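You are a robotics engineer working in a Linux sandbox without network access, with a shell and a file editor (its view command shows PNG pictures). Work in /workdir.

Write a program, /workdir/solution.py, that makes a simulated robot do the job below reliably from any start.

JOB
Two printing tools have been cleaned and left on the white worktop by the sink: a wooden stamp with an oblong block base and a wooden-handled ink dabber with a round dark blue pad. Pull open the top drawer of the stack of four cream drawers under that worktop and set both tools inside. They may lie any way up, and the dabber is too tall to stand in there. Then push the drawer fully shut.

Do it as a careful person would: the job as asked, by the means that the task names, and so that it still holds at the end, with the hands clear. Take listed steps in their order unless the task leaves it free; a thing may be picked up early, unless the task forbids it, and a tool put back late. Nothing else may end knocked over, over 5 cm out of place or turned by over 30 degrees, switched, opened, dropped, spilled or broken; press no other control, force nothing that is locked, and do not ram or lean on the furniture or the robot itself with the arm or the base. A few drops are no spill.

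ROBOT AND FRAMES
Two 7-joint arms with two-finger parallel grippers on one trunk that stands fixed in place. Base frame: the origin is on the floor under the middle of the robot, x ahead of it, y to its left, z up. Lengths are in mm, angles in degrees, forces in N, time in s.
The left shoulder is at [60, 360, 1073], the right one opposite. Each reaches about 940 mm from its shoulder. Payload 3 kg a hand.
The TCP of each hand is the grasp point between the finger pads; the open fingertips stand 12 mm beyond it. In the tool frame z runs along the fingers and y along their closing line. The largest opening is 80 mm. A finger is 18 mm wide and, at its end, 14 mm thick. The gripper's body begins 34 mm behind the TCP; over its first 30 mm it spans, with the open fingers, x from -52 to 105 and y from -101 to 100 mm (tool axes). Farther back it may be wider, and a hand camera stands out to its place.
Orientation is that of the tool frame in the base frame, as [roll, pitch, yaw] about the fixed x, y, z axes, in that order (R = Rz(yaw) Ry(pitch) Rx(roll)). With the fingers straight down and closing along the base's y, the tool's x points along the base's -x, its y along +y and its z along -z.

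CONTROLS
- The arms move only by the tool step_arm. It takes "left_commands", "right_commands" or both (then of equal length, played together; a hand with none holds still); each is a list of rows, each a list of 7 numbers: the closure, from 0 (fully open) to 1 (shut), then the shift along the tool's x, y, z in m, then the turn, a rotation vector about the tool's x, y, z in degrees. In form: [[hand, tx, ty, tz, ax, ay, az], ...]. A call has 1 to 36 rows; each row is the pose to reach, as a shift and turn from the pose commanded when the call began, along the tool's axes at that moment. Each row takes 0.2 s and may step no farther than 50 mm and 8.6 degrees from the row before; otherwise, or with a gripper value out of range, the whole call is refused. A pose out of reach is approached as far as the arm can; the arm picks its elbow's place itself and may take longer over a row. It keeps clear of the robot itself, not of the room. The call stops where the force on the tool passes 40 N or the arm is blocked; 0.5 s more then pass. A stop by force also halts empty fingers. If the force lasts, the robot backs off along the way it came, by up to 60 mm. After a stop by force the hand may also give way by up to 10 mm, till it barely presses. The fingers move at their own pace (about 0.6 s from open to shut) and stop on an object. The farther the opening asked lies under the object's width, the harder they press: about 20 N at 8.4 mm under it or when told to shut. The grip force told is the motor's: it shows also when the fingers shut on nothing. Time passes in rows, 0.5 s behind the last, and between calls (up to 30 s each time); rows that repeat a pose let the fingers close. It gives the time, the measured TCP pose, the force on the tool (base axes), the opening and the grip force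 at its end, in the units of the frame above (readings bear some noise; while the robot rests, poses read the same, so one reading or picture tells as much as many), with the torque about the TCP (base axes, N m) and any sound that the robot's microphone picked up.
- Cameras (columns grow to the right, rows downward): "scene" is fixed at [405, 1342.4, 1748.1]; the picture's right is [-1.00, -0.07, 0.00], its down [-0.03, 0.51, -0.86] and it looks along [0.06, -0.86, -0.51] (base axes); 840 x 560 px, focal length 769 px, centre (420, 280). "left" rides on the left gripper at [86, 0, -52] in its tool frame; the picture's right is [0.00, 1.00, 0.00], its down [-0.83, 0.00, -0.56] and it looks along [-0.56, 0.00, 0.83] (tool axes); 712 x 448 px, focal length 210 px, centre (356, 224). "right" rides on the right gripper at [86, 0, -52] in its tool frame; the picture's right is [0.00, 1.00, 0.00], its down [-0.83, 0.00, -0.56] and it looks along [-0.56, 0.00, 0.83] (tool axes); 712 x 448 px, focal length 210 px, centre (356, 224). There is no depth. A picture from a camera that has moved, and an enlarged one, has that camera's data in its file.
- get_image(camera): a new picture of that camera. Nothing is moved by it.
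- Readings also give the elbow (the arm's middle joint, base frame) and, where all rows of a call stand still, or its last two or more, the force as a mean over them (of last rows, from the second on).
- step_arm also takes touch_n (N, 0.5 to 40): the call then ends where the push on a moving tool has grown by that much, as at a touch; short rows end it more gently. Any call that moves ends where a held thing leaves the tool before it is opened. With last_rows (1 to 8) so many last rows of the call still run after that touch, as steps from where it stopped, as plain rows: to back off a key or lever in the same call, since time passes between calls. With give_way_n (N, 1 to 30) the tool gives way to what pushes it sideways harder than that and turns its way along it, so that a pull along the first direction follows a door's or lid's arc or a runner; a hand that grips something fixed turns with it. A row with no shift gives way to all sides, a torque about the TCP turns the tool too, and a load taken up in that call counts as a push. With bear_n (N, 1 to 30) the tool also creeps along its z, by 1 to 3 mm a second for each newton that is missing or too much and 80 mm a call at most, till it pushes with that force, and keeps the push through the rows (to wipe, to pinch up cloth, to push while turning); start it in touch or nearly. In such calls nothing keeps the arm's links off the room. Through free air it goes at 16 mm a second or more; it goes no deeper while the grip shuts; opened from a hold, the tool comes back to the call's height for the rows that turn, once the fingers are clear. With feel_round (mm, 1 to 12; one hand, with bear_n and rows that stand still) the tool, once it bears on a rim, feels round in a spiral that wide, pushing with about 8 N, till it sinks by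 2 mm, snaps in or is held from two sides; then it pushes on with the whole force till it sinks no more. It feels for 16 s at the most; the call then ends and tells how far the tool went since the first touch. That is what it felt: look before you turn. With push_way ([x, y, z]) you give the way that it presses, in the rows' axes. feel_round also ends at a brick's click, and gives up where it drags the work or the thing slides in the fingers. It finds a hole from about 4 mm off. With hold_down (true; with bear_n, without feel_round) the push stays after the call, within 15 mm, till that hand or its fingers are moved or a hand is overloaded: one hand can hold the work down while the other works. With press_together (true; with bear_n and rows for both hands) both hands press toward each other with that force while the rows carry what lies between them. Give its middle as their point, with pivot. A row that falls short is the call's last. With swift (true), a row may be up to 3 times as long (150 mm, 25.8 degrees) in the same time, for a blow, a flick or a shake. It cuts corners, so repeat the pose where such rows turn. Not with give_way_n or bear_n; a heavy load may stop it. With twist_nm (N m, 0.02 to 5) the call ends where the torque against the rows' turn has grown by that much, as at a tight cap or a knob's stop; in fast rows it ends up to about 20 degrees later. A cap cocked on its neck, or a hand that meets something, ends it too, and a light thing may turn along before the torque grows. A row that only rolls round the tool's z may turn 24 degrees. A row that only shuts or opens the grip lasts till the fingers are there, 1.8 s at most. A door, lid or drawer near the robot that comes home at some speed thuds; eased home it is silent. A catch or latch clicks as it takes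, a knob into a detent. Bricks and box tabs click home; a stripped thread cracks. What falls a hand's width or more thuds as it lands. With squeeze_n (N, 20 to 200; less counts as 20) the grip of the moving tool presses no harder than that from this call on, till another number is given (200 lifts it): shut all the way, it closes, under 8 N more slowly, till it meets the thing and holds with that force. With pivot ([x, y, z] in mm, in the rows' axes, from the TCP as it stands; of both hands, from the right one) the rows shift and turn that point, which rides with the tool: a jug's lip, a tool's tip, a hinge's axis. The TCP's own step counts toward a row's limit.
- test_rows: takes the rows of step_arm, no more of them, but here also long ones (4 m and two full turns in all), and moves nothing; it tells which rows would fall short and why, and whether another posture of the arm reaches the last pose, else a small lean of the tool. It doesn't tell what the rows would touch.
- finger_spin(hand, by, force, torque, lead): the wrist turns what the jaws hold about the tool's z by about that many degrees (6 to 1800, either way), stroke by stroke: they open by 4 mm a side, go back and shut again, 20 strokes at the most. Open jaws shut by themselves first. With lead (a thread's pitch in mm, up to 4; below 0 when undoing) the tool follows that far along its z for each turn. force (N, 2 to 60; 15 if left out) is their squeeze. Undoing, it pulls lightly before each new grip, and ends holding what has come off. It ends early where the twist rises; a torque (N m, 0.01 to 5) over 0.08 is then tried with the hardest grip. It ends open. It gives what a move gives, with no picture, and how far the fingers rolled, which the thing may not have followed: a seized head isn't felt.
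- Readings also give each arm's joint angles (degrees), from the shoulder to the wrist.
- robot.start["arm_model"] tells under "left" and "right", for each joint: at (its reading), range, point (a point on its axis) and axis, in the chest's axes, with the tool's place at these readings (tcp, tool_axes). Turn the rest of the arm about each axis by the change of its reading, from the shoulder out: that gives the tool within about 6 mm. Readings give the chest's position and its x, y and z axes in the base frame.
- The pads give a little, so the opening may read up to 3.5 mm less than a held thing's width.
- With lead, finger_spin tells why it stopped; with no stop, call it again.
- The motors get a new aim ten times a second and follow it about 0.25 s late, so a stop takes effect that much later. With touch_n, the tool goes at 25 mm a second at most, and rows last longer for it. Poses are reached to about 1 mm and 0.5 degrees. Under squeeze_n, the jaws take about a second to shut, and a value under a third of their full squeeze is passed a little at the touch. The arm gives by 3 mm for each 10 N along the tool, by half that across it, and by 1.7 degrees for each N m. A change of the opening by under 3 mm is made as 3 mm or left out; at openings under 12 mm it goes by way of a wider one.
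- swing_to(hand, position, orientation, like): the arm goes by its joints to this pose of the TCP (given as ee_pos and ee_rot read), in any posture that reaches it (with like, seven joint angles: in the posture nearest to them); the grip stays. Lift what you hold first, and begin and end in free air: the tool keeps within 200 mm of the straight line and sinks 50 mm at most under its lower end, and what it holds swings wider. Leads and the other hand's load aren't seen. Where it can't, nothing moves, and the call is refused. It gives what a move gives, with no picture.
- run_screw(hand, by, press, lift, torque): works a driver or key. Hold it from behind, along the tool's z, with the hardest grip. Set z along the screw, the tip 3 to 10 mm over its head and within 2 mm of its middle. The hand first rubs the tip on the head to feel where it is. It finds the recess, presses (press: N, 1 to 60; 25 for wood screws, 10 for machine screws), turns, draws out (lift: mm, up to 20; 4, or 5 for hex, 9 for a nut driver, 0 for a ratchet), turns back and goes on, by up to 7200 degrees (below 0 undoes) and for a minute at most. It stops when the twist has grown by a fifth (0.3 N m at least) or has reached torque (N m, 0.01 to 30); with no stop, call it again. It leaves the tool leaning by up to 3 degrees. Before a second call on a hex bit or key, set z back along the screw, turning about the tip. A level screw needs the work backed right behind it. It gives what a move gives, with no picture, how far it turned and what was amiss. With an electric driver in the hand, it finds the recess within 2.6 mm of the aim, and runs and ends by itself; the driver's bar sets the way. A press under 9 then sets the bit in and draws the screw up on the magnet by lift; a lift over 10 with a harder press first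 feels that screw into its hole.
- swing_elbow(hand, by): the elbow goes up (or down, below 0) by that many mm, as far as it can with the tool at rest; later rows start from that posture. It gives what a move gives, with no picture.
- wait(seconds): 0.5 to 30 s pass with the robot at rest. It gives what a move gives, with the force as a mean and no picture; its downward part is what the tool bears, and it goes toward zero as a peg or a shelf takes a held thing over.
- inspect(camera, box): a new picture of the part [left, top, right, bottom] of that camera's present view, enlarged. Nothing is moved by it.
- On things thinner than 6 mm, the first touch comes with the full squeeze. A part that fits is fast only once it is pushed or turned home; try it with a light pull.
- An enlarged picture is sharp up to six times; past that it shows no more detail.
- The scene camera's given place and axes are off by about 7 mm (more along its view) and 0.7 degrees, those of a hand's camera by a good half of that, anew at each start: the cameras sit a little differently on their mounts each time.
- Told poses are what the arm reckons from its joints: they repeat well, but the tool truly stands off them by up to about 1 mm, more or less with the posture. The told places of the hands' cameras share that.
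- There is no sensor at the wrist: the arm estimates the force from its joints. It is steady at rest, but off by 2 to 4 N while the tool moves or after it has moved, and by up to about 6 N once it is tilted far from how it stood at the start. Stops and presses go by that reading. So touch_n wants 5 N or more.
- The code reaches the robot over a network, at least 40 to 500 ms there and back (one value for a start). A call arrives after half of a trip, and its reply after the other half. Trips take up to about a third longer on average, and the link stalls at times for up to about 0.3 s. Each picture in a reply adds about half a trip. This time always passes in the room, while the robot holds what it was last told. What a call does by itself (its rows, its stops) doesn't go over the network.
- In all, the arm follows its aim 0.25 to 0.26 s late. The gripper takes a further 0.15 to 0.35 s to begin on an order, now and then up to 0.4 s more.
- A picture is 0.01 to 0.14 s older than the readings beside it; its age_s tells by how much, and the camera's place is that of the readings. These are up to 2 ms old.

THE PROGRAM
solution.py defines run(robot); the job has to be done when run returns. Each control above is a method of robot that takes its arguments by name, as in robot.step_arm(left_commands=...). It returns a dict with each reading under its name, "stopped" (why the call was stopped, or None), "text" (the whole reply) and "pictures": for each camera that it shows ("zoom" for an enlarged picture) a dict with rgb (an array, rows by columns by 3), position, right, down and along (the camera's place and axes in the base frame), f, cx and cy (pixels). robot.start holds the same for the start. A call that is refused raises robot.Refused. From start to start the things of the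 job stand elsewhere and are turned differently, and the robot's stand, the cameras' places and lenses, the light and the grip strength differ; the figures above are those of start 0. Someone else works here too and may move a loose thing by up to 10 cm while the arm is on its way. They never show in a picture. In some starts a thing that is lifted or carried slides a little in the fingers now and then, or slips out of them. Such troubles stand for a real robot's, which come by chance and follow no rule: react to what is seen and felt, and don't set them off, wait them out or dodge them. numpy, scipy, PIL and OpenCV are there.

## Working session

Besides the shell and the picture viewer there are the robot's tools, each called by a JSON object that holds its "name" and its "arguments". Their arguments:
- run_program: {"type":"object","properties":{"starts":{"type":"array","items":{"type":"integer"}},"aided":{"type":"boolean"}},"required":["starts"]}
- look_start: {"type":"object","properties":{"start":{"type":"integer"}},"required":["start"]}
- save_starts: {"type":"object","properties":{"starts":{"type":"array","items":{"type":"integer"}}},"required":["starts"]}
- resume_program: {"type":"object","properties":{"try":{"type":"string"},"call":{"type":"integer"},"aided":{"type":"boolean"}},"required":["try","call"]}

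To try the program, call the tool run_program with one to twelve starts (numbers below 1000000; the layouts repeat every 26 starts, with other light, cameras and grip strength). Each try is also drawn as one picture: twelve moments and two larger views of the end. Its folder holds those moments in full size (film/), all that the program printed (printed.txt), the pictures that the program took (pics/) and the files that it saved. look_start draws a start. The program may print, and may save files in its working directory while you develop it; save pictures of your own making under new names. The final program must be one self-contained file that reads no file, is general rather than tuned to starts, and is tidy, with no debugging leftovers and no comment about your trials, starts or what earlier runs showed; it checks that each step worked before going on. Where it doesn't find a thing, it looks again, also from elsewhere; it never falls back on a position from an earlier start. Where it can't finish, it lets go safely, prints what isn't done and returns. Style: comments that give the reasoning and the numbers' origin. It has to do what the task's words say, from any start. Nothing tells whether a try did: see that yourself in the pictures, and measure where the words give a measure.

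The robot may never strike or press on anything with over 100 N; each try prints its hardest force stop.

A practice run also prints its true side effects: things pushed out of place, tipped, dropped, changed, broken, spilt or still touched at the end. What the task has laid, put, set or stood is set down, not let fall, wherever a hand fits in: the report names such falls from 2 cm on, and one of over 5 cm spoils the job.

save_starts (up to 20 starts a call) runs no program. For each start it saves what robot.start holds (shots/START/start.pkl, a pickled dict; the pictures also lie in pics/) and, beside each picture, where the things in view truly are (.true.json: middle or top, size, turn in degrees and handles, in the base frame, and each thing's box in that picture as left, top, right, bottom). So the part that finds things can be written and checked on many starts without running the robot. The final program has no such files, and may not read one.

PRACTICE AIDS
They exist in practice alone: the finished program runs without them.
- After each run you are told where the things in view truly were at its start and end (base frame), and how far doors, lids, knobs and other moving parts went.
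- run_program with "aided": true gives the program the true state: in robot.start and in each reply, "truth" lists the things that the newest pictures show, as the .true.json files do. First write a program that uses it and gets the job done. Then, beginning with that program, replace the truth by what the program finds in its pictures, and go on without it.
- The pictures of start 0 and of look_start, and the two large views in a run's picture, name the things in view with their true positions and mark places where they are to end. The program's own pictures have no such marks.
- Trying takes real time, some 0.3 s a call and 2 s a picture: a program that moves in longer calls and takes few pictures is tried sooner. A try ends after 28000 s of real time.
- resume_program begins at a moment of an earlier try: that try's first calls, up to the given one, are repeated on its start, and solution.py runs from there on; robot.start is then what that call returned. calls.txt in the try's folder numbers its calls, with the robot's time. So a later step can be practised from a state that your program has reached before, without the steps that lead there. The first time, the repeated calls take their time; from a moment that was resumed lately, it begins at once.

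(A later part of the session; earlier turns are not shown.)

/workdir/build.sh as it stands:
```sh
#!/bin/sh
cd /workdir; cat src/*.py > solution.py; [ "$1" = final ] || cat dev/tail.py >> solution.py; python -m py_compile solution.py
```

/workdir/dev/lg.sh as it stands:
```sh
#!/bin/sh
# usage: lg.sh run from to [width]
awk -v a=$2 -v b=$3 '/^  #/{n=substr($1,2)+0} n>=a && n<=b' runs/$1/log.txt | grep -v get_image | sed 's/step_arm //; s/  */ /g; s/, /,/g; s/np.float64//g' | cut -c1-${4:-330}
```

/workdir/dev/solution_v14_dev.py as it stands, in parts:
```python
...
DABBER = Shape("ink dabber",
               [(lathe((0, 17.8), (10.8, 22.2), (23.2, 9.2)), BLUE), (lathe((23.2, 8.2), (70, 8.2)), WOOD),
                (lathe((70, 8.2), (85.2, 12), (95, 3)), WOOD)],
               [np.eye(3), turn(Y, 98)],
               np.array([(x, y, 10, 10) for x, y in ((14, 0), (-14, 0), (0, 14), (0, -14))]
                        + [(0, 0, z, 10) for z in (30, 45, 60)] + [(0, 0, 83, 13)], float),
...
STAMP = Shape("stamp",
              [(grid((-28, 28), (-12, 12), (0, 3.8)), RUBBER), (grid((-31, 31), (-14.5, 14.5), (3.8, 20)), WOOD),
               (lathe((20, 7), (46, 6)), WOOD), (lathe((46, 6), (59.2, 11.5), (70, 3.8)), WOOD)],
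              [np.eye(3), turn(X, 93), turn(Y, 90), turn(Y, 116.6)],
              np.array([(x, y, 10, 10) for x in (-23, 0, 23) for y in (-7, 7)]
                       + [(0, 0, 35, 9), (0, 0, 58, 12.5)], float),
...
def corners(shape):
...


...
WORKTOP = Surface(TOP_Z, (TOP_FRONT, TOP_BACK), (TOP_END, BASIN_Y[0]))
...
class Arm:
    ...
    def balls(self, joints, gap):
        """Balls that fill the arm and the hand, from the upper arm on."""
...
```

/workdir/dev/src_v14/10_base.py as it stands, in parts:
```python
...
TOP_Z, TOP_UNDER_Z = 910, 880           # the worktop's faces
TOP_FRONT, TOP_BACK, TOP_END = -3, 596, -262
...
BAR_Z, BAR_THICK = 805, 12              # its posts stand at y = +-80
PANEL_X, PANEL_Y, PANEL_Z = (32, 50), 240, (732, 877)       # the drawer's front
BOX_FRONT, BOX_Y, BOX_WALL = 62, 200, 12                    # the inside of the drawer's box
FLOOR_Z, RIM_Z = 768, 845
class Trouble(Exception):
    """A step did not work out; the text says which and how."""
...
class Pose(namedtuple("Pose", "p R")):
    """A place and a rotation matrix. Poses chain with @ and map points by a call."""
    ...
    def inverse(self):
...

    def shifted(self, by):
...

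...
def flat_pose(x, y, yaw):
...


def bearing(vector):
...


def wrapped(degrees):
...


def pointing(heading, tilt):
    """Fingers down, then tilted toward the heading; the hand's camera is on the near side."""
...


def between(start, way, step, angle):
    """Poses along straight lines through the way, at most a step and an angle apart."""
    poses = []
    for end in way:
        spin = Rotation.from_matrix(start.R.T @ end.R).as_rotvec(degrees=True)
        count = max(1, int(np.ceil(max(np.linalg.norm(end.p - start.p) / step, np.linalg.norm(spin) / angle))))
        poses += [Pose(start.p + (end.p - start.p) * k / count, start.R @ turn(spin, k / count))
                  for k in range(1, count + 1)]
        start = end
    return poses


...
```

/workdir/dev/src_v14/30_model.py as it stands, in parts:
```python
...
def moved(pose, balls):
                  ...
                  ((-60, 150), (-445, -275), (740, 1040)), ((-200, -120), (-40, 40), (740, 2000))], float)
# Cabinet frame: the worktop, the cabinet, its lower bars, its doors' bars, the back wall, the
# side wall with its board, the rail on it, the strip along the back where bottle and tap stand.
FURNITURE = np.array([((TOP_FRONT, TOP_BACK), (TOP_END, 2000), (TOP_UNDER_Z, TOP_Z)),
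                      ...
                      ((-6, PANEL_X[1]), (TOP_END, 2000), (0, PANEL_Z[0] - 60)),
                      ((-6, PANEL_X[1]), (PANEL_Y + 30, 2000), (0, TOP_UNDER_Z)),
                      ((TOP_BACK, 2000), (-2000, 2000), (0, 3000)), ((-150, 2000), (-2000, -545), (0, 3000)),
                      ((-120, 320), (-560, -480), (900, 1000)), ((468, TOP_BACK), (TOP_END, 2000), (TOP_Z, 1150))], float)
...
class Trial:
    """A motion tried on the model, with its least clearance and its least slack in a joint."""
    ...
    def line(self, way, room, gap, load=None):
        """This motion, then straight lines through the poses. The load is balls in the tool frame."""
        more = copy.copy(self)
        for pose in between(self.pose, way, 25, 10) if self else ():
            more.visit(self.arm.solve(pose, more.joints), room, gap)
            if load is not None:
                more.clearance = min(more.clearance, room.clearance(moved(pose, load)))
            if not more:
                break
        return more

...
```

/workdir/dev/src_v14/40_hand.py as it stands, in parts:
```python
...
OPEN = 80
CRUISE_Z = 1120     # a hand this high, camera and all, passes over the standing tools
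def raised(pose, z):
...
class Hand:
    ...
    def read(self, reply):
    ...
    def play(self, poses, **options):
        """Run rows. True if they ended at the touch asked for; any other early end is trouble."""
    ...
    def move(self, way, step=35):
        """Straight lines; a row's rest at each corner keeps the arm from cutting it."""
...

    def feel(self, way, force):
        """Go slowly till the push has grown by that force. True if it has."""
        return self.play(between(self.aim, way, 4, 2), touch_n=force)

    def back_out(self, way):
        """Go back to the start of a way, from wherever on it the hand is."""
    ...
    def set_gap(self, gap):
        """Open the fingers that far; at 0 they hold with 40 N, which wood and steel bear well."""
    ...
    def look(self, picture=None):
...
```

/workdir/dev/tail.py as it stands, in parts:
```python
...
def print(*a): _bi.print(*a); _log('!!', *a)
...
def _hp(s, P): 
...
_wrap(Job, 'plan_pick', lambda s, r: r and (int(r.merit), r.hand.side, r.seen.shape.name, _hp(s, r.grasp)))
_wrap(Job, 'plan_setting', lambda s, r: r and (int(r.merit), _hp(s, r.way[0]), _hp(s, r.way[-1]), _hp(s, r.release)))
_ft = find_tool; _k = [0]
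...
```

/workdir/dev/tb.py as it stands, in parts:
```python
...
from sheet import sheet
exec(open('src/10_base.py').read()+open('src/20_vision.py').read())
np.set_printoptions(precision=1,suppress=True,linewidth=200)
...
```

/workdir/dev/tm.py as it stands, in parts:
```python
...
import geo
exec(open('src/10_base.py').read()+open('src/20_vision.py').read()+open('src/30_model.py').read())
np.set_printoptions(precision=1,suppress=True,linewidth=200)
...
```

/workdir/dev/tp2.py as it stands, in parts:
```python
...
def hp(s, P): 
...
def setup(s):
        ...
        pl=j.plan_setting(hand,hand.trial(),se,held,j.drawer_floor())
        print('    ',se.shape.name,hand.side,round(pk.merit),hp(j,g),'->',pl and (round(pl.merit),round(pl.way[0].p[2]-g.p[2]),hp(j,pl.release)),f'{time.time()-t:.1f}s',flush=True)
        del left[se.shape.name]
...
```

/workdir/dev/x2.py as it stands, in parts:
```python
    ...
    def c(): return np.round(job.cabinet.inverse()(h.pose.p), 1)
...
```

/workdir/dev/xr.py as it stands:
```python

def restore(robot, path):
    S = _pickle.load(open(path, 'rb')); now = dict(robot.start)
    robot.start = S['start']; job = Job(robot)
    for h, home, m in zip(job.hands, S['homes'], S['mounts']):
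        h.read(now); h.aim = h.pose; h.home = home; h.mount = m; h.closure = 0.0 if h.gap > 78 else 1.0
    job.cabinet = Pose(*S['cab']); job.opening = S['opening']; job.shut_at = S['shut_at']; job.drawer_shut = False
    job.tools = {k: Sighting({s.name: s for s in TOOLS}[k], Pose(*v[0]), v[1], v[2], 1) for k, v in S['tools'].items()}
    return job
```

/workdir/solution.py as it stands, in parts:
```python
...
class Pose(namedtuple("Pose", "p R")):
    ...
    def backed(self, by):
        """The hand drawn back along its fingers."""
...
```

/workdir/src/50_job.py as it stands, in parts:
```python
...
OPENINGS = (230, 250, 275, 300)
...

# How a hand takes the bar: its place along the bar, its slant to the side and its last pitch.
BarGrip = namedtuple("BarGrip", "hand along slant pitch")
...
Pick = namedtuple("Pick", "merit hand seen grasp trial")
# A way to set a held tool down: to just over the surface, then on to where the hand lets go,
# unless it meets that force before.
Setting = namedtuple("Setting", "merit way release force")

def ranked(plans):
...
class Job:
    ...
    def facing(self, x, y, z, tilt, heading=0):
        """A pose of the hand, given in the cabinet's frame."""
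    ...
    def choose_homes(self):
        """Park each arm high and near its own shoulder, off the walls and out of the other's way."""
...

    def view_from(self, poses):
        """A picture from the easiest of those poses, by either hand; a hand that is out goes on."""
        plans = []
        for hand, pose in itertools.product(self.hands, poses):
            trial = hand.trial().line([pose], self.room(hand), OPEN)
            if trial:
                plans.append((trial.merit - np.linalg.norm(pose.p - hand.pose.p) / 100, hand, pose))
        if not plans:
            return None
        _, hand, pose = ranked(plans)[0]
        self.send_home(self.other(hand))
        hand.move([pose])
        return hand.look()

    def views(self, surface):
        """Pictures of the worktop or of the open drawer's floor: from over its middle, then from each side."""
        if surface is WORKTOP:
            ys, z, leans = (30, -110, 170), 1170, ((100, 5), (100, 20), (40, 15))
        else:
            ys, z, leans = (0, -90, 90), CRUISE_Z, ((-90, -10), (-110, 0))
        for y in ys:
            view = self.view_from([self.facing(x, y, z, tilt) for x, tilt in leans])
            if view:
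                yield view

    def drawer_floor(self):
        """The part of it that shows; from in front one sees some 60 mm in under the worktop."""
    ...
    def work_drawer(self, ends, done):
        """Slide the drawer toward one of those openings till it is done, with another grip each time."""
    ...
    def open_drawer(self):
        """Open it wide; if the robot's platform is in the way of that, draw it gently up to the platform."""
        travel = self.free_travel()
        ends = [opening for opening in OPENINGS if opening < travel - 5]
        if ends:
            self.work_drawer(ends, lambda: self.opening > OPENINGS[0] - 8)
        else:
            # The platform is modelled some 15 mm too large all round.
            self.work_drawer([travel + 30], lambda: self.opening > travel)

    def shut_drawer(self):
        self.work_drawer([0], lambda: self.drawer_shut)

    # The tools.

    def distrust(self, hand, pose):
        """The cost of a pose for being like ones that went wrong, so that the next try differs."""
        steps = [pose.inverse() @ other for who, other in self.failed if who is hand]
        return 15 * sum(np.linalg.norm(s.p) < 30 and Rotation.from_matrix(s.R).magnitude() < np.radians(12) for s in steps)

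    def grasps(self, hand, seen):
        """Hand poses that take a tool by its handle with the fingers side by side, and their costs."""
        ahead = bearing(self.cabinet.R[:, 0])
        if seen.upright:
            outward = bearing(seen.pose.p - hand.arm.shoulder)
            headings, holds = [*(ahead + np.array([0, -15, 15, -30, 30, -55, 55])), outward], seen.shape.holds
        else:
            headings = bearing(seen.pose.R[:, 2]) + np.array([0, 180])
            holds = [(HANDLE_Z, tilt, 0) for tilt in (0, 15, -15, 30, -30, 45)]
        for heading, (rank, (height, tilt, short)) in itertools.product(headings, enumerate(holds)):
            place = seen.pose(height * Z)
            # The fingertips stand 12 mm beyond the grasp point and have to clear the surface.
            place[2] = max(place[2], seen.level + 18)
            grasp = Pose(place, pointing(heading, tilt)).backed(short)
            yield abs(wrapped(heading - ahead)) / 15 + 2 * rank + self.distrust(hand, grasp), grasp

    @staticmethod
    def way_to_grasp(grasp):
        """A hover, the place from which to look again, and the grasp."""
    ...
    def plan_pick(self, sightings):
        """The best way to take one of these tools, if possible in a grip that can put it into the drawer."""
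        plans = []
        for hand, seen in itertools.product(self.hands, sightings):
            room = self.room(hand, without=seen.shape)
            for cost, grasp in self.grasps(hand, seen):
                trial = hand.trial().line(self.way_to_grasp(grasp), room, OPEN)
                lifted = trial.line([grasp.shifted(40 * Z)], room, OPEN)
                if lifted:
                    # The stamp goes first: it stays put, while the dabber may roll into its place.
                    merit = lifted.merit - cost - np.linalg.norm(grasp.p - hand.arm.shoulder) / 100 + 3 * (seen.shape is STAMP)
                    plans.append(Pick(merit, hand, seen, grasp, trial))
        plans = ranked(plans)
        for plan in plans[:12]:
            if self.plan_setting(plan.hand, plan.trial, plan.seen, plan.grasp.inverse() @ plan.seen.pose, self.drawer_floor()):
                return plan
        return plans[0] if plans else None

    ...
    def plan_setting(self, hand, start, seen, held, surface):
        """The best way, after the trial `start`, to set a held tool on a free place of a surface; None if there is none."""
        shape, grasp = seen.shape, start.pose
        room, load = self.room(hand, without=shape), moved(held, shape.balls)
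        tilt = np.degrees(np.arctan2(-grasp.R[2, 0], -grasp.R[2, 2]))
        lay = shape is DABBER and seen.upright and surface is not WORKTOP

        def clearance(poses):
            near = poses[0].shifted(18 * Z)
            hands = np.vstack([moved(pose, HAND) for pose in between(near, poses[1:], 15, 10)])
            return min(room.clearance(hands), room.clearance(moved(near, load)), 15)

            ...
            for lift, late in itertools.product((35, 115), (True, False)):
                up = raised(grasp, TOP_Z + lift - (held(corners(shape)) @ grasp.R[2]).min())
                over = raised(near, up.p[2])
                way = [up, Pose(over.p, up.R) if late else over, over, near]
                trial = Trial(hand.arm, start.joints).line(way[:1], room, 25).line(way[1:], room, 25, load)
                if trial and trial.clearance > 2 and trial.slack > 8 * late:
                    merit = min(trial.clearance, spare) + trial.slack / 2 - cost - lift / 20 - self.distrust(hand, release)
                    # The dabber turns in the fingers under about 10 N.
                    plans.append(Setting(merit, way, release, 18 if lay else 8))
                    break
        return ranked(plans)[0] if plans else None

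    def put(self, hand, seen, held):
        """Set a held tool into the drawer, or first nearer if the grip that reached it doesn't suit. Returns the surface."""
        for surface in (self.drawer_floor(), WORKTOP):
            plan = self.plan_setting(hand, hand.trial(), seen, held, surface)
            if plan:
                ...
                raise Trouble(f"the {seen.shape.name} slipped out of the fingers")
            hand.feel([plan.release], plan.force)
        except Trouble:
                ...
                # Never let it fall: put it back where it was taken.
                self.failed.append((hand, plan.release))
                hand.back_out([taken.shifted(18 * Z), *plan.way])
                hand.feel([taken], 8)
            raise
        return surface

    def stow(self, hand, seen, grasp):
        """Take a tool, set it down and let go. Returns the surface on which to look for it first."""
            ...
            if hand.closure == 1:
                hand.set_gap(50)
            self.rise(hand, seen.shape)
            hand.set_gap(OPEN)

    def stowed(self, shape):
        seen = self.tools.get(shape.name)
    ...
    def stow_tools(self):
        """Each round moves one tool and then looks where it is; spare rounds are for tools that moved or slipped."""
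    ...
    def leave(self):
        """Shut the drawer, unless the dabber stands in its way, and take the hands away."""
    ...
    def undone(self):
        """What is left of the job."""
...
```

```bash
cd /workdir; python - <<'E'
p='src/10_base.py'; s=open(p).read()
s=s.replace("PANEL_X, PANEL_Y, PANEL_Z = (32, 50), 240","PANEL_X, PANEL_Y, PANEL_Z = (37, 55), 240").replace("BOX_FRONT, BOX_Y, BOX_WALL = 62, 200, 12","BOX_FRONT, BOX_Y, BOX_WALL = 67, 200, 12")
open(p,'w').write(s)
p='src/30_model.py'; s=open(p).read()
s=s.replace('''# Cabinet frame: the worktop, the cabinet, its lower bars, its doors' bars, the back wall, the
# side wall with its board, the rail on it, the strip along the back where bottle and tap stand.''','''# Cabinet frame: the worktop, the cabinet, its lower bars, the fronts under the sink and their bars,
# the back wall, the side wall with its board, the rail on it, the strip where bottle and tap stand.''')
s=s.replace('''                      ((-6, PANEL_X[1]), (PANEL_Y + 30, 2000), (0, TOP_UNDER_Z)),
''','''                      (PANEL_X, (PANEL_Y, 2000), (0, TOP_UNDER_Z)),
                      ((-6, PANEL_X[1]), (PANEL_Y + 30, 2000), (0, PANEL_Z[0])),
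''')
open(p,'w').write(s)

p='src/50_job.py'; s=open(p).read()
s=s.replace('''# How a hand takes the bar:''','''# A drawer that opens less leaves only a slot between its front and the worktop, too narrow for a
# tool's foot. The foot then goes in from the side, between the box's rim and the worktop, with
# the knob held above the slot, and is turned down past the box's front wall. These are the foot's
# x and z and the tool's lean on that way. They leave 2 mm or more on each side in a 36 mm slot.
SLOT_WAY = ((-10.5, 852, 11), (-3.5, 852, 25), (3.5, 839, 32), (3.5, 820, 22), (2.5, 804, 17), (2.5, 778, 13))
SLOT_LEAST = 33
SLOT_TILT = 15      # of the hand on the knob
SLOT_TCP_Z = 860    # any lower, the gripper's body meets the drawer's front

# How a hand takes the bar:''')
s=s.replace('''    def view_from(self, poses):
        """A picture from the easiest of those poses, by either hand; a hand that is out goes on."""''','''    def go_to(self, poses):
        """Take either hand to the easiest of those poses; a hand that is out goes on. Returns the hand, or None."""''')
s=s.replace('''        hand.move([pose])
        return hand.look()
''','''        hand.move([pose])
        return hand
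''')
s=s.replace('''            view = self.view_from([self.facing(x, y, z, tilt) for x, tilt in leans])
            if view:
                yield view
''','''            hand = self.go_to([self.facing(x, y, z, tilt) for x, tilt in leans])
            if hand:
                yield hand.look()
''')
s=s.replace('''            self.work_drawer([travel + 30], lambda: self.opening > travel)
''','''            self.work_drawer([travel + 30], lambda: self.opening > travel)
            self.measure_slot()

    @property
    def narrow(self):
        return self.opening < OPENINGS[0] - 8

    def measure_slot(self):
        """Count the opening from the shut drawer and touch the worktop's edge: pictures tell it only to 4 mm."""
        # The arm has given by 1.5 mm at the end of the pull.
        self.opening, self.shut_at = self.opening - self.shut_at - 1.5, 0
        slot = self.opening + TOP_FRONT - PANEL_X[1]
        if slot < SLOT_LEAST:
            raise Trouble(f"the drawer meets the robot's platform after {self.opening:.0f} mm, "
                          f"and the tools do not fit through the {slot:.0f} mm that this leaves open")
        beside = self.facing(TOP_FRONT - 25, BOX_Y, TOP_Z - 13, 0)
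        hand = self.go_to([raised(beside, CRUISE_Z)])
        if hand is None:
            raise Trouble("the worktop's edge cannot be reached")
        hand.set_gap(0)
        hand.move([beside], step=20)
        touched = hand.feel([beside.shifted(28 * self.cabinet.R[:, 0])], 7, step=1.5)
        edge = self.cabinet.inverse()(hand.pose.p)[0] + 9       # half a finger's width
        hand.move([beside, raised(beside, CRUISE_Z)], step=20)
        hand.set_gap(OPEN)
        if not touched:
            raise Trouble("the worktop's edge was not felt")
        self.cabinet = self.cabinet @ flat_pose(edge - TOP_FRONT, 0, 0)
''')
s=s.replace('''seen.shape.holds
        else:''','''seen.shape.holds
            if self.narrow:
                # Only a grip on the knob serves at the slot, and the stamp's block has to lie along the slot.
                knob = seen.pose((corners(seen.shape)[:, 2].max() - 9) * Z)
                for heading in headings if seen.shape is DABBER else bearing(seen.pose.R[:, 1]) + np.array([0, 180]):
                    yield abs(wrapped(heading - ahead)) / 15 - 30, Pose(knob, pointing(heading, SLOT_TILT))
        else:''')
s=s.replace('''Setting = namedtuple("Setting", "merit way release force")''','''Setting = namedtuple("Setting", "merit way ending force")''')
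s=s.replace('''# A way to set a held tool down: to just over the surface, then on to where the hand lets go,
# unless it meets that force before.''','''# A way to set a held tool down: through free air, then slowly on to where the hand lets go,
# unless it meets that force before.''')
s=s.replace("plans.append(Setting(merit, way, release, 18 if lay else 8))","plans.append(Setting(merit, way, [release], 18 if lay else 8))")
s=s.replace('''        shape, grasp = seen.shape, start.pose
        room, load''','''        if self.narrow and surface is not WORKTOP:
            return self.plan_posting(hand, start, seen.shape, held)
        shape, grasp = seen.shape, start.pose
        room, load''')
s=s.replace('''    def put(self, hand, seen, held):''','''    def plan_posting(self, hand, start, shape, held):
        """The way, after the trial `start`, to pass a held tool in at the drawer's left side; None if there is none."""
        def holding(x, y, z, lean):
            pose = self.facing(x, y, z, lean + SLOT_TILT)
            return pose.shifted(-pose.R @ held.p)

        # The dabber goes farther in, and is tipped over away from the stamp.
        x, z, lean = SLOT_WAY[0]
        outside, inside = PANEL_Y + 50, BOX_Y - (50 if shape is STAMP else 130)
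        up, beside = start.pose.shifted(35 * Z), holding(x - 35, outside, z, lean)
        way = [up, holding(x - 35, outside, TOP_Z + 45, lean), beside, holding(x, outside, z, lean)]
        ending = [pose for pose in (holding(x, inside, z, lean) for x, z, lean in SLOT_WAY) if pose.p[2] > SLOT_TCP_Z]
        room, load = self.room(hand, without=shape), moved(held, shape.balls)
        trial = Trial(hand.arm, start.joints).line(way[:1], room, 25).line(way[1:] + ending[:1], room, 25, load)
        trial = trial.line(ending[1:], room, 25)
        return Setting(trial.merit, way, ending, 15) if trial else None

    def put(self, hand, seen, held):''')
s=s.replace("hand.feel([plan.release], plan.force)","hand.feel(plan.ending, plan.force)")
s=s.replace("self.failed.append((hand, plan.release))","self.failed.append((hand, plan.ending[-1]))")
s=s.replace("hand.back_out([taken.shifted(18 * Z), *plan.way])","hand.back_out([taken.shifted(18 * Z), *plan.way, *plan.ending])")
open(p,'w').write(s)
p='src/40_hand.py'; s=open(p).read()
s=s.replace('''    def feel(self, way, force):''','''    def feel(self, way, force, step=4):''').replace("self.play(between(self.aim, way, 4, 2), touch_n=force)","self.play(between(self.aim, way, step, 2), touch_n=force)")
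open(p,'w').write(s)
p='dev/tail.py'; s=open(p).read()
s=s.replace("_hp(s, r.release)","_hp(s, r.ending[-1])"); open(p,'w').write(s)
p='dev/tp2.py'; s=open(p).read()
s=s.replace("pl.release","pl.ending[-1]"); open(p,'w').write(s)
E
cat > /tmp/t.py <<'E'
import sys; sys.argv=['x']
exec(open('dev/tp2.py').read())
for s in (18,15,20):
  j=setup(s); j.choose_homes(); j.opening=95.
  for se in j.tools.values():
    for hand in j.hands:
      room=j.room(hand,without=se.shape)
      for cost,g in j.grasps(hand,se):
        if cost>-10: continue
        t=hand.trial().line(j.way_to_grasp(g),room,OPEN)
        pl=t and j.plan_setting(hand,t,se,g.inverse()@se.pose,j.drawer_floor())
        if t: print(s,se.shape.name,hand.side,hp(j,g),round(t.merit),pl and round(pl.merit,1))
E
OMP_NUM_THREADS=1 python /tmp/t.py
```

```text
18 ink dabber right [ 244. -139.  996.] h-0 t15 25 None
18 ink dabber right [ 244. -139.  996.] h-15 t15 25 None
18 ink dabber right [ 244. -139.  996.] h15 t15 25 None
18 ink dabber right [ 244. -139.  996.] h-30 t15 25 None
18 ink dabber right [ 244. -139.  996.] h30 t15 25 None
18 ink dabber right [ 244. -139.  996.] h-55 t15 25 None
18 ink dabber right [ 244. -139.  996.] h55 t15 25 None
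18 ink dabber right [ 244. -139.  996.] h12 t15 25 None
18 stamp right [198. 124. 971.] h80 t15 25 None
15 ink dabber right [347.  21. 996.] h-0 t15 25 None
15 ink dabber right [347.  21. 996.] h-15 t15 25 None
15 ink dabber right [347.  21. 996.] h15 t15 25 None
15 ink dabber right [347.  21. 996.] h-30 t15 25 None
15 ink dabber right [347.  21. 996.] h30 t15 25 None
15 ink dabber right [347.  21. 996.] h-55 t15 25 None
15 ink dabber right [347.  21. 996.] h55 t15 25 None
15 ink dabber right [347.  21. 996.] h20 t15 25 None
15 stamp right [216. 127. 971.] h58 t15 25 None
20 ink dabber right [ 99. 115. 996.] h-0 t15 25 None
20 ink dabber right [ 99. 115. 996.] h-15 t15 25 None
20 ink dabber right [ 99. 115. 996.] h15 t15 24 None
20 ink dabber right [ 99. 115. 996.] h-30 t15 25 None
20 ink dabber right [ 99. 115. 996.] h30 t15 23 None
20 ink dabber right [ 99. 115. 996.] h-55 t15 21 None
20 ink dabber right [ 99. 115. 996.] h55 t15 23 None
20 ink dabber right [ 99. 115. 996.] h45 t15 23 None
20 stamp right [162. 218. 971.] h105 t15 25 None
```

```bash
cd /workdir; cat > /tmp/t.py <<'E'
import sys; sys.argv=['x']
exec(open('dev/tp2.py').read())
_v=Trial.visit
def visit(s,q,room,gap,margin=0):
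    _v(s,q,room,gap,margin)
    if DBG and not s:
        b=s.arm.balls(s.joints,gap); c=np.array([room.clearance(x[None]) for x in b]); print('  fail',q is None,s.joints,hp(j,s.pose),'clear',round(s.clearance,1),c.argmin(),len(b),s.pose.inverse()(b[c.argmin(),:3]),'slack',round(s.slack))
Trial.visit=visit; DBG=False
for s in (18,):
  j=setup(s); j.choose_homes(); j.opening=95.
  for se in j.tools.values():
    for hand in j.hands:
      room=j.room(hand,without=se.shape)
      for cost,g in list(j.grasps(hand,se))[:2]:
        DBG=True
        print(s,se.shape.name,hand.side,hp(j,g))
        t=hand.trial().line(j.way_to_grasp(g),room,OPEN)
        pl=t and j.plan_setting(hand,t,se,g.inverse()@se.pose,j.drawer_floor())
        print('  ->',bool(t),pl and round(pl.merit,1))
E
OMP_NUM_THREADS=1 python /tmp/t.py
```

```text
18 ink dabber left [ 244. -139.  996.] h-0 t15
  fail False [46.  8. 15. 97. -6. 68. 36.] [-102.  123. 1169.] h19 t9 clear -10.4 85 200 [-17. -88. -94.] slack 20
  -> False <__main__.Trial object at 0x7f8b59324910>
18 ink dabber left [ 244. -139.  996.] h-15 t15
  fail False [48.  7. 11. 98. -3. 67. 26.] [-101.  127. 1169.] h10 t9 clear -4.8 85 200 [-17. -88. -94.] slack 20
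  -> False <__main__.Trial object at 0x7f8b593264a0>
18 ink dabber right [ 244. -139.  996.] h-0 t15
  fail False [ -6.  13.  42. 128. -49.  49. 115.] [-62. 290. 936.] h0 t26 clear 15 187 200 [ -4. -22.   7.] slack 4
  -> True None
18 ink dabber right [ 244. -139.  996.] h-15 t15
  fail False [ -8.  13.  44. 128. -49.  49. 116.] [-63. 290. 936.] h0 t26 clear 15 187 200 [ -4. -21.   7.] slack 3
  -> True None
18 stamp left [198. 124. 971.] h80 t15
  fail True [ 51.  53.  13.  31. -23.  97.  85.] [  43.  178. 1127.] h73 t12 clear 13.2 167 200 [   0.    0. -255.] slack 0
  -> False <__main__.Trial object at 0x7f8b59324f30>
18 stamp left [198. 124. 971.] h-100 t15
  fail True [ 49.  53. -12.  31.  23.  96. -71.] [  51.  219. 1128.] h-71 t13 clear 15 0 200 [ 228. -570.  -82.] slack 0
  -> False <__main__.Trial object at 0x7f8b593264a0>
18 stamp right [198. 124. 971.] h80 t15
  fail True [ 16.  -5.   7. 153. -50.  31. 111.] [-23. 150. 911.] h-0 t26 clear 5.2 171 200 [-4. 22.  7.] slack 0
  -> True None
18 stamp right [198. 124. 971.] h-100 t15
  fail True [-28. -11.  27. 118.  -6.  78. 106.] [ 152.   90. 1140.] h-61 t12 clear 15 0 200 [-122. -510.  -60.] slack 0
  -> False <__main__.Trial object at 0x7f8b59324e50>
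```

```bash
cd /workdir; python - <<'E'
p='src/50_job.py'; s=open(p).read()
s=s.replace('''                    yield abs(wrapped(heading - ahead)) / 15 - 30, Pose(knob, pointing(heading, SLOT_TILT))
''','''                    for rotation in (pointing(heading, SLOT_TILT), pointing(heading + 180, -SLOT_TILT)):
                        yield abs(wrapped(heading - ahead)) / 15 - 30, Pose(knob, rotation)
''')
s=s.replace('''        def holding(x, y, z, lean):
            pose = self.facing(x, y, z, lean + SLOT_TILT)
            return pose.shifted(-pose.R @ held.p)
''','''        def holding(x, y, z, lean):
            # The hand may have its camera on either side.
            pose = self.facing(x, y, z, lean + SLOT_TILT) @ flat_pose(0, 0, 180 * (start.pose.R[2, 0] > 0))
            return pose.shifted(-pose.R @ held.p)
''')
open(p,'w').write(s)
E
sed -i 's/\[:2\]:/[:4]:/; s/for hand in j.hands:/for hand in j.hands[1:]:/' /tmp/t.py; OMP_NUM_THREADS=1 python /tmp/t.py; python - <<'E'
import pickle
d=pickle.load(open('/workdir/shots/18/start.pkl','rb')); print(d['arm_model']['right']['range'],d['arm_model']['left']['range'])
E
```

```text
18 ink dabber right [ 244. -139.  996.] h-0 t15
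  fail False [ -6.  13.  42. 128. -49.  49. 115.] [-62. 290. 936.] h0 t26 clear 15 187 200 [ -4. -22.   7.] slack 4
  -> True None
18 ink dabber right [ 244. -139.  996.] h180 t-15
  -> True 5.4
18 ink dabber right [ 244. -139.  996.] h-15 t15
  fail False [ -8.  13.  44. 128. -49.  49. 116.] [-63. 290. 936.] h0 t26 clear 15 187 200 [ -4. -21.   7.] slack 3
  -> True None
18 ink dabber right [ 244. -139.  996.] h165 t-15
  -> True 5.2
18 stamp right [198. 124. 971.] h80 t15
  fail True [ 16.  -5.   7. 153. -50.  31. 111.] [-23. 150. 911.] h-0 t26 clear 5.2 171 200 [-4. 22.  7.] slack 0
  -> True None
18 stamp right [198. 124. 971.] h-100 t-15
  fail False [-28. -15.  19. 132.  20.  54. 115.] [ 181.   87. 1103.] h-90 t-15 clear 15 0 200 [-286. -427. -243.] slack 4
  -> False <__main__.Trial object at 0x7f1ccc0249f0>
18 stamp right [198. 124. 971.] h-100 t15
  fail True [-28. -11.  27. 118.  -6.  78. 106.] [ 152.   90. 1140.] h-61 t12 clear 15 0 200 [-122. -510.  -60.] slack 0
  -> False <__main__.Trial object at 0x7f1ccc024c90>
18 stamp right [198. 124. 971.] h80 t-15
  -> True 11.1
[[-164.0, 164.0], [-99.0, 99.0], [-164.0, 164.0], [6.0, 174.0], [-164.0, 164.0], [-33.0, 179.0], [-209.0, 119.0]] [[-164.0, 164.0], [-99.0, 99.0], [-164.0, 164.0], [6.0, 174.0], [-164.0, 164.0], [-33.0, 179.0], [-209.0, 119.0]]
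```

```bash
cd /workdir; python - <<'E'
p='src/50_job.py'; s=open(p).read()
s=s.replace('''Setting = namedtuple("Setting", "merit way ending force")''','''Setting = namedtuple("Setting", "merit way ending force leaving")''')
s=s.replace('''# unless it meets that force before.''','''# unless it meets that force before, then out of the slot if it is in one.''')
s=s.replace("[release], 18 if lay else 8))","[release], 18 if lay else 8, []))")
a=s.index("    def plan_posting("); b=s.index("    def put(self")
s=s[:a]+'''    def plan_posting(self, hand, start, shape, held):
        """The way, after the trial `start`, to pass a held tool in at the drawer's left side; None if there is none."""
        flip = flat_pose(0, 0, 180 * (start.pose.R[2, 0] > 0))      # the hand's camera may be on either side

        def holding(x, y, z, lean):
            pose = self.facing(x, y, z, lean + SLOT_TILT) @ flip
            return pose.shifted(-pose.R @ held.p)

        x, z, lean = SLOT_WAY[0]
        outside, inside = PANEL_Y + 50, BOX_Y - (50 if shape is STAMP else 120)
        way = [start.pose.shifted(35 * Z), holding(x - 35, outside, TOP_Z + 45, lean),
               holding(x - 35, outside, z, lean), holding(x, outside, z, lean)]
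        ending = [pose for pose in (holding(x, inside, z, lean) for x, z, lean in SLOT_WAY) if pose.p[2] > SLOT_TCP_Z]
        # The dabber stands once it is let go. A fingertip then tips it over, away from the stamp.
        leaving = [self.facing(TOP_FRONT - 5, inside - y, SLOT_TCP_Z + 4, 35) @ flip for y in (0, 70) if shape is DABBER]
        leaving.append((ending + leaving)[-1].backed(50))
        room, load = self.room(hand, without=shape), moved(held, shape.balls)
        trial = Trial(hand.arm, start.joints).line(way[:1], room, 25).line(way[1:] + ending[:1], room, 25, load)
        trial = trial.line(ending[1:] + leaving, room, 25)
        return Setting(trial.merit, way, ending, 15, leaving) if trial else None

'''+s[b:]
s=s.replace('''            hand.feel(plan.ending, plan.force)
        except Trouble:''','''            hand.feel(plan.ending, plan.force)
            if plan.leaving and np.linalg.norm(hand.pose.p - plan.ending[-1].p) > 8:
                raise Trouble(f"the {seen.shape.name} does not pass the slot")
        except Trouble:''')
s=s.replace('''            raise
        return surface
''','''            raise
        hand.set_gap(50)
        hand.move(plan.leaving, step=5)
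        return surface
''')
s=s.replace('''        if surface is WORKTOP:
            ys, z, leans = (30, -110, 170), 1170, ((100, 5), (100, 20), (40, 15))
        else:
            ys, z, leans = (0, -90, 90), CRUISE_Z, ((-90, -10), (-110, 0))
        for y in ys:
            hand = self.go_to([self.facing(x, y, z, tilt) for x, tilt in leans])''','''        if surface is WORKTOP:
            ys, z, stands = (30, -110, 170), 1170, ((100, 5, 0), (100, 20, 0), (40, 15, 0))
        elif self.narrow:
            # These bring the camera nearly over the slot.
            ys, z, stands = (90, 20, 160), 1040, ((30, 0, 0), (-142, 0, 180))
        else:
            ys, z, stands = (0, -90, 90), CRUISE_Z, ((-90, -10, 0), (-110, 0, 0))
        for y in ys:
            hand = self.go_to([self.facing(x, y, z, tilt, heading) for x, tilt, heading in stands])''')
open(p,'w').write(s)
E
OMP_NUM_THREADS=1 python /tmp/t.py | grep -v "^  fail.*slack [0-4]$"; cat > dev/x3.py <<'E'

def _run(robot):
    job = restore(robot, '/workdir/runs/015_start18/state.pkl')
    try:
        job.measure_slot(); print('edge', job.cabinet.p, job.opening); job.stow_tools()
    except Trouble as t: print(t)
    job.leave(); print(job.undone())
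E
./build.sh; cat dev/xr.py dev/x3.py >> solution.py
```

```text
18 ink dabber right [ 244. -139.  996.] h-0 t15
  -> True None
18 ink dabber right [ 244. -139.  996.] h180 t-15
  -> True None
18 ink dabber right [ 244. -139.  996.] h-15 t15
  -> True None
18 ink dabber right [ 244. -139.  996.] h165 t-15
  -> True None
18 stamp right [198. 124. 971.] h80 t15
  -> True None
18 stamp right [198. 124. 971.] h-100 t-15
  -> False <__main__.Trial object at 0x7f6b4f824d70>
18 stamp right [198. 124. 971.] h-100 t15
  -> False <__main__.Trial object at 0x7f6b4f824c90>
18 stamp right [198. 124. 971.] h80 t-15
  -> True 11.1
```

```bash
cd /workdir; OMP_NUM_THREADS=1 python /tmp/t.py | head -7
```

```text
18 ink dabber right [ 244. -139.  996.] h-0 t15
  fail False [ -6.  13.  42. 128. -49.  49. 115.] [-62. 290. 936.] h0 t26 clear 15 187 200 [ -4. -22.   7.] slack 4
  -> True None
18 ink dabber right [ 244. -139.  996.] h180 t-15
  fail False [ 41. -14. -32. 171. -94.  35. -40.] [ -8.  10. 864.] h180 t-35 clear 1.7 199 200 [  4. -34. -16.] slack 3
  -> True None
18 ink dabber right [ 244. -139.  996.] h-15 t15
```

```bash
cd /workdir; sed -i 's/BOX_Y - (50 if shape is STAMP else 120)/BOX_Y - (40 if shape is STAMP else 108)/; s/for y in (0, 70) if shape is DABBER/for y in (0, 60) if shape is DABBER/' src/50_job.py; OMP_NUM_THREADS=1 python /tmp/t.py | grep -B2 "True [0-9]" | grep -v fail; ./build.sh; cat dev/xr.py dev/x3.py >> solution.py
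```

```text
  -> False <__main__.Trial object at 0x7f1b6892cc90>
18 stamp right [198. 124. 971.] h80 t-15
  -> True 11.1
```

{"name": "resume_program", "arguments": {"try": "015_start18", "call": 20, "aided": true}}

```text
start 18: the program ran to its end; ended at 150 s after 35 calls; force stops 0; side effects: none; picture: runs/018_start18/film.png
truly, at the start (base frame, mm): top sink unit drawer middle [538.0, -506.0, 788.0], slid to 0.0 (shut 0.0, open 455.0); thank you stamp middle [599.0, -391.0, 945.0], turned -55.0 degrees; ink dabber middle [445.0, -610.0, 957.0], turned -104.0 degrees
truly, at the end (base frame, mm): top sink unit drawer middle [471.0, -439.0, 788.0], slid to 95.2 (shut 0.0, open 455.0); thank you stamp middle [521.0, -284.0, 783.0], turned 33.0 degrees; ink dabber middle [345.0, -603.0, 957.0], turned -101.0 degrees
truly, parts that move: top sink unit drawer slides from 0 (shut) to 455 (open) mm: 0 at the start, 0 to 95.6 on the way, 95.2 at the end; second sink unit drawer slides from 0 (shut) to 455 (open) mm: 0 at the start, 0 to 0 on the way, 0 at the end; third sink unit drawer slides from 0 (shut) to 455 (open) mm: 0 at the start, 0 to 0 on the way, 0 at the end
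edge [ 374.2 -336.2    0. ] 95.72708368508614
Looking again: the ink dabber is 101 mm from where it was seen.
the right hand stopped early (out of reach)
Traceback (most recent call last):
  File "solution.py", line 1313, in run
    try: _run(_SPY)
         ~~~~^^^^^^
  File "solution.py", line 1330, in _run
    job.leave(); print(job.undone())
    ~~~~~~~~~^^
  File "solution.py", line 1226, in leave
    self.shut_drawer()
    ~~~~~~~~~~~~~~~~^^
  File "solution.py", line 1005, in shut_drawer
    self.work_drawer([0], lambda: self.drawer_shut)
    ~~~~~~~~~~~~~~~~^^^^^^^^^^^^^^^^^^^^^^^^^^^^^^^
  File "solution.py", line 952, in work_drawer
    self.park()
    ~~~~~~~~~^^
  File "solution.py", line 770, in park
    self.send_home(hand)
    ~~~~~~~~~~~~~~^^^^^^
  File "solution.py", line 765, in send_home
    raise Trouble(f"there is no free way home for the {hand.side} arm")
<run_path>.Trouble: there is no free way home for the right arm
```

```bash
cd /workdir; dev/lg.sh 018_start18 0 40 330 | grep -v "^ *File\|^ *~\|^ *self\."; ls runs/018_start18/pics | grep png | tr '\n' ' '
```

```text
 #1 60.1 r c[ -28. 200.3 1120. ] F[0.4,0.6,-0.5] gap 80.1 q[-7,-16,28,127,8,68,61] 
 #2 62.0 r c[ -28. 200.3 1119.9] F[0.5,0.7,-0.5] gap 0.0 q[-7,-16,28,127,8,68,61] 
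 #3 65.3 r c[-29. 200.6 896.6] F[1.2,1.8,-0.7] gap 0.0 q[-7,5,30,142,-4,33,71] 
 #4 69.0 r c[-10.6 200. 897. ] F[0.1,1.6,-2.1] gap 0.0 q[-8,6,29,141,-5,33,70] {'touch_n': 7} stopped in row 15 (right hand): the force on the tool changed by as much as was asked; the commanded pose now lies on the row's line,as far along as the tool got
 #5 72.8 r c[ -29.4 199.6 1119.8] F[-0.1,2.0,-1.4] gap 0.0 q[-5,-16,26,127,7,67,62] 
 #6 74.9 r c[ -29.3 199.6 1119.7] F[-0.1,2.0,-1.5] gap 79.8 q[-5,-16,26,127,7,67,62] 
!! edge [ 374.2 -336.2 0. ] 95.72708368508614
 #7 76.5 swing_to r c[ 15.9 72.8 1216.4] F[0.8,1.3,-0.5] gap 79.8 q[-3,-32,11,128,2,83,28] 
 #8 78.2 swing_to r c[ 13.3 -75.9 1280. ] F[1.1,0.3,-0.3] gap 79.8 q[-1,-48,-3,129,-2,98,-4] 
> plan_setting 0.0s None
> plan_setting 0.0s None
> plan_setting 0.0s None
> plan_setting 0.1s None
> plan_setting 0.0s None
> plan_setting 0.0s None
> plan_setting 0.1s None
> plan_setting 0.0s None
> plan_setting 0.0s None
> plan_setting 0.0s None
> plan_setting 0.1s None
> plan_setting 0.0s None
> plan_pick 5.4s (50,'right','ink dabber','[ 242.6 -139.6 996. ] head -0 tilt 15')
 #9 86.6 r c[ 216.1 -141.2 1092.1] F[-1.6,1.3,-0.5] gap 79.8 q[-19,-28,-10,147,-12,47,23] 
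> find1 ink dabber z910: c[ 243.6 -141.7 957.5] up True m 0.84 err [1.1 1.3 0.5] tilt 0
 #11 89.6 r c[ 242.4 -143.6 994.7] F[-0.9,2.1,-1.4] gap 79.8 q[-20,-14,-12,151,-13,29,23] 
> find2 ink dabber z910: c[ 168. -208.1 957.5] up True m 0.91 err [0.6 0.9 0.5] tilt 0
!! Looking again: the ink dabber is 101 mm from where it was seen.
 #13 test_rows right every row is in reach
 #14 92.7 r c[ 242.6 -142.9 1119.3] F[-0.2,1.3,-0.9] gap 79.8 q[-19,-25,-11,141,-11,50,20] 
 #15 95.1 r c[ 99.7 28.7 1169. ] F[-0.9,1.5,-0.3] gap 79.8 q[-9,-30,6,134,0,71,40] 
> find3 ink dabber z910: c[ 166.7 -205.5 957.5] up True m 0.84 err [1.6 3.6 0.5] tilt 0
 #17 97.6 swing_to r c[ 13.7 -76.1 1279.8] F[0.0,1.3,0.0] gap 79.8 q[-1,-48,-3,129,-2,98,-4] 
> plan_setting 0.0s None
> plan_setting 0.1s None
> plan_setting 0.0s (11,'[ 198.2 124. 1006.3] head 83 tilt -15','[-22.1 290. 911.9] head -180 tilt -26','[-15.3 160. 862.3] head -180 tilt -32')
> plan_pick 5.0s (45,'right','stamp','[198.7 124.4 971. ] head 83 tilt -15')
 #18 106.1 r c[ 201.9 148.2 1066.7] F[1.1,1.0,-0.9] gap 79.8 q[5,10,-4,104,-8,78,-33] 
> find4 stamp z910: c[197.2 120.7 945. ] up True m 0.91 err [-0.1 0.5 0. ] tilt 0
 #20 109.1 r c[197.4 119.3 969.9] F[-0.1,2.3,0.2] gap 79.8 q[4,11,-5,117,-9,63,-33] 
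> find5 stamp z910: c[197.7 121.3 945. ] up True m 0.90 err [0.7 0.5 0. ] tilt 0
 #22 110.7 r c[197.4 119.5 970. ] F[-0.1,2.3,0.3] gap 79.8 q[4,11,-5,117,-9,63,-33] 
 #23 112.9 r c[197.9 119.5 969.9] F[0.0,1.7,0.2] gap 23.0 q[4,11,-5,117,-9,63,-33] INHAND [-7.4 0.4 23.8] tilt 0
> plan_setting 0.0s (13,'[ 197.7 119.9 1005.3] head 83 tilt -15','[-20. 289.8 911.2] head -180 tilt -26','[-13.1 159.8 861.8] head -180 tilt -32')
 #24 114.5 r c[ 197.8 118. 1004.8] F[-0.3,1.1,-1.7] gap 23.0 q[4,9,-5,115,-9,68,-34] INHAND [-7.4 0.2 23.7] tilt 0
 #25 120.6 r c[-19.6 287.9 910. ] F[-0.9,1.1,-1.6] gap 23.0 q[19,14,10,127,-45,40,-69] INHAND [-7.8 0.8 24. ] tilt 11
 #26 128.5 r c[-22.1 158.4 909.2] F[-1.2,1.1,-1.0] gap 23.0 q[16,-2,8,150,-57,35,-60] {'touch_n': 15} INHAND [-7.3 -0.2 23.8] tilt 16
 #27 133.2 r c[-13.1 158.4 861.3] F[-0.6,1.3,-1.3] gap 23.0 q[14,6,8,148,-69,32,-49] {'touch_n': 15} INHAND [-8.1 0.1 23.6] tilt 17
 #28 134.9 r c[-13.3 158.4 861.5] F[-1.8,1.4,0.1] gap 49.8 q[14,6,8,148,-69,32,-49] 
 #29 138.0 r c[-39.3 158.4 903.5] F[-0.8,0.7,-0.6] gap 49.8 q[16,-2,11,151,-58,35,-56] 
 #30 test_rows right every row is in reach
 #31 141.3 r c[ -39.3 158.9 1119.3] F[-0.5,1.6,-1.5] gap 49.8 q[23,-26,9,142,-31,59,-88] 
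 #32 143.0 r c[ -39.3 158.9 1119.3] F[-0.5,1.6,-1.5] gap 79.8 q[23,-26,9,142,-31,59,-88] 
 #33 148.2 r c[ 13.3 105.4 1058.1] F[0.2,1.7,-0.4] gap 79.8 q[101,-98,-60,145,-77,106,-208] right hand out of reach,approached as far as the arm can: row 21 (row 21: joint 2,7 at its end (1 is at the shoulder); short by 5.0 mm and 7.0 degrees) ARMCLEAR 0
!! the right hand stopped early (out of reach)
 #34 test_rows right every row is in reach
 #35 150.0 r c[ 13.5 105. 1119.7] F[0.5,2.9,-1.5] gap 79.8 q[104,-92,-52,138,-69,107,-208] 
!! Traceback (most recent call last):
 try: _run(_SPY)
 job.leave(); print(job.undone())
 raise Trouble(f"there is no free way home for the {hand.side} arm")
<run_path>.Trouble: there is no free way home for the right arm

043_right.png 045_right.png 050_right.png 054_right.png 056_right.png 
```

```bash
cd /workdir; OMP_NUM_THREADS=1 python /tmp/t.py | head -6
```

```text
18 ink dabber right [ 244. -139.  996.] h-0 t15
  fail False [ -6.  13.  42. 128. -49.  49. 115.] [-62. 290. 936.] h0 t26 clear 15 187 200 [ -4. -22.   7.] slack 4
  -> True None
18 ink dabber right [ 244. -139.  996.] h180 t-15
  fail False [ 45. -18. -30. 170. -84.  39. -46.] [-22.  32. 884.] h-180 t-35 clear 1.7 175 200 [ 4. 21.  7.] slack 4
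  -> True None
```

```bash
cd /workdir; python - <<'E'
p='src/50_job.py'; s=open(p).read()
s=s.replace("BOX_Y - (40 if shape is STAMP else 108)","BOX_Y - (40 if shape is DABBER else 110)")
s=s.replace('''                    # The stamp goes first: it stays put, while the dabber may roll into its place.
                    merit = lifted.merit - cost - np.linalg.norm(grasp.p - hand.arm.shoulder) / 100 + 3 * (seen.shape is STAMP)
                    plans.append(Pick(merit, hand, seen, grasp, trial))
        plans = ranked(plans)
        for plan in plans[:12]:
''','''                    merit = lifted.merit - cost - np.linalg.norm(grasp.p - hand.arm.shoulder) / 100 + bonus.get(seen.shape.name, 0)
                    plans.append(Pick(merit, hand, seen, grasp, trial))
        plans = ranked(plans)
        for plan in ranked(sum(([plan for plan in plans if plan.seen is seen][:10] for seen in sightings), [])):
''')
s=s.replace('''        plans = []
        for hand, seen in itertools.product(self.hands, sightings):''','''        # The stamp goes first: it stays put, while the dabber may roll into its place. At the slot
        # the dabber does, as it needs a free floor to be tipped over.
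        plans, bonus = [], {DABBER.name: 20} if self.narrow else {STAMP.name: 3}
        for hand, seen in itertools.product(self.hands, sightings):''')
s=s.replace("A fingertip then tips it over, away from the stamp.","A fingertip then tips it over along the slot.")
s=s.replace('''                plans.append((trial.merit - np.linalg.norm(pose.p - hand.pose.p) / 100, hand, pose))''','''                plans.append((trial.merit - np.linalg.norm(pose.p - hand.pose.p) / 100 - angle(hand.pose, pose) / 20, hand, pose))''')
s=s.replace('''        steps = [pose.inverse() @ other for who, other in self.failed if who is hand]
        return 15 * sum(np.linalg.norm(s.p) < 30 and Rotation.from_matrix(s.R).magnitude() < np.radians(12) for s in steps)
''','''        return 15 * sum(who is hand and np.linalg.norm(pose.p - other.p) < 30 and angle(pose, other) < 12
                        for who, other in self.failed)
''')
open(p,'w').write(s)
p='src/10_base.py'; s=open(p).read()
s=s.replace('''def between(start, way, step, angle):
    """Poses along straight lines through the way, at most a step and an angle apart."""''','''def angle(a, b):
    """The turn from one pose to another."""
    return np.degrees(Rotation.from_matrix(a.R.T @ b.R).magnitude())


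def between(start, way, step, degrees):
    """Poses along straight lines through the way, at most a step and so many degrees apart."""''').replace("np.linalg.norm(spin) / angle)","np.linalg.norm(spin) / degrees)")
open(p,'w').write(s)
p='src/30_model.py'; s=open(p).read()
s=s.replace('''        more = copy.copy(self)
        for pose in between(self.pose, way, 25, 10) if self else ():
''','''        more = copy.copy(self)
        # Half a turn might be made the other way round than it was tried.
        if any(angle(a, b) > 170 for a, b in zip([self.pose, *way], way)):
            more.slack = 0
        for pose in between(self.pose, way, 25, 10) if more else ():
''')
open(p,'w').write(s)
E
OMP_NUM_THREADS=1 python /tmp/t.py | grep -B1 "True [0-9]" | grep -v fail; ./build.sh; cat dev/xr.py dev/x3.py >> solution.py
```

```text
18 ink dabber right [ 244. -139.  996.] h180 t-15
  -> True 8.3
--
18 ink dabber right [ 244. -139.  996.] h165 t-15
  -> True 8.1
--
18 stamp right [198. 124. 971.] h80 t-15
  -> True 6.1
```

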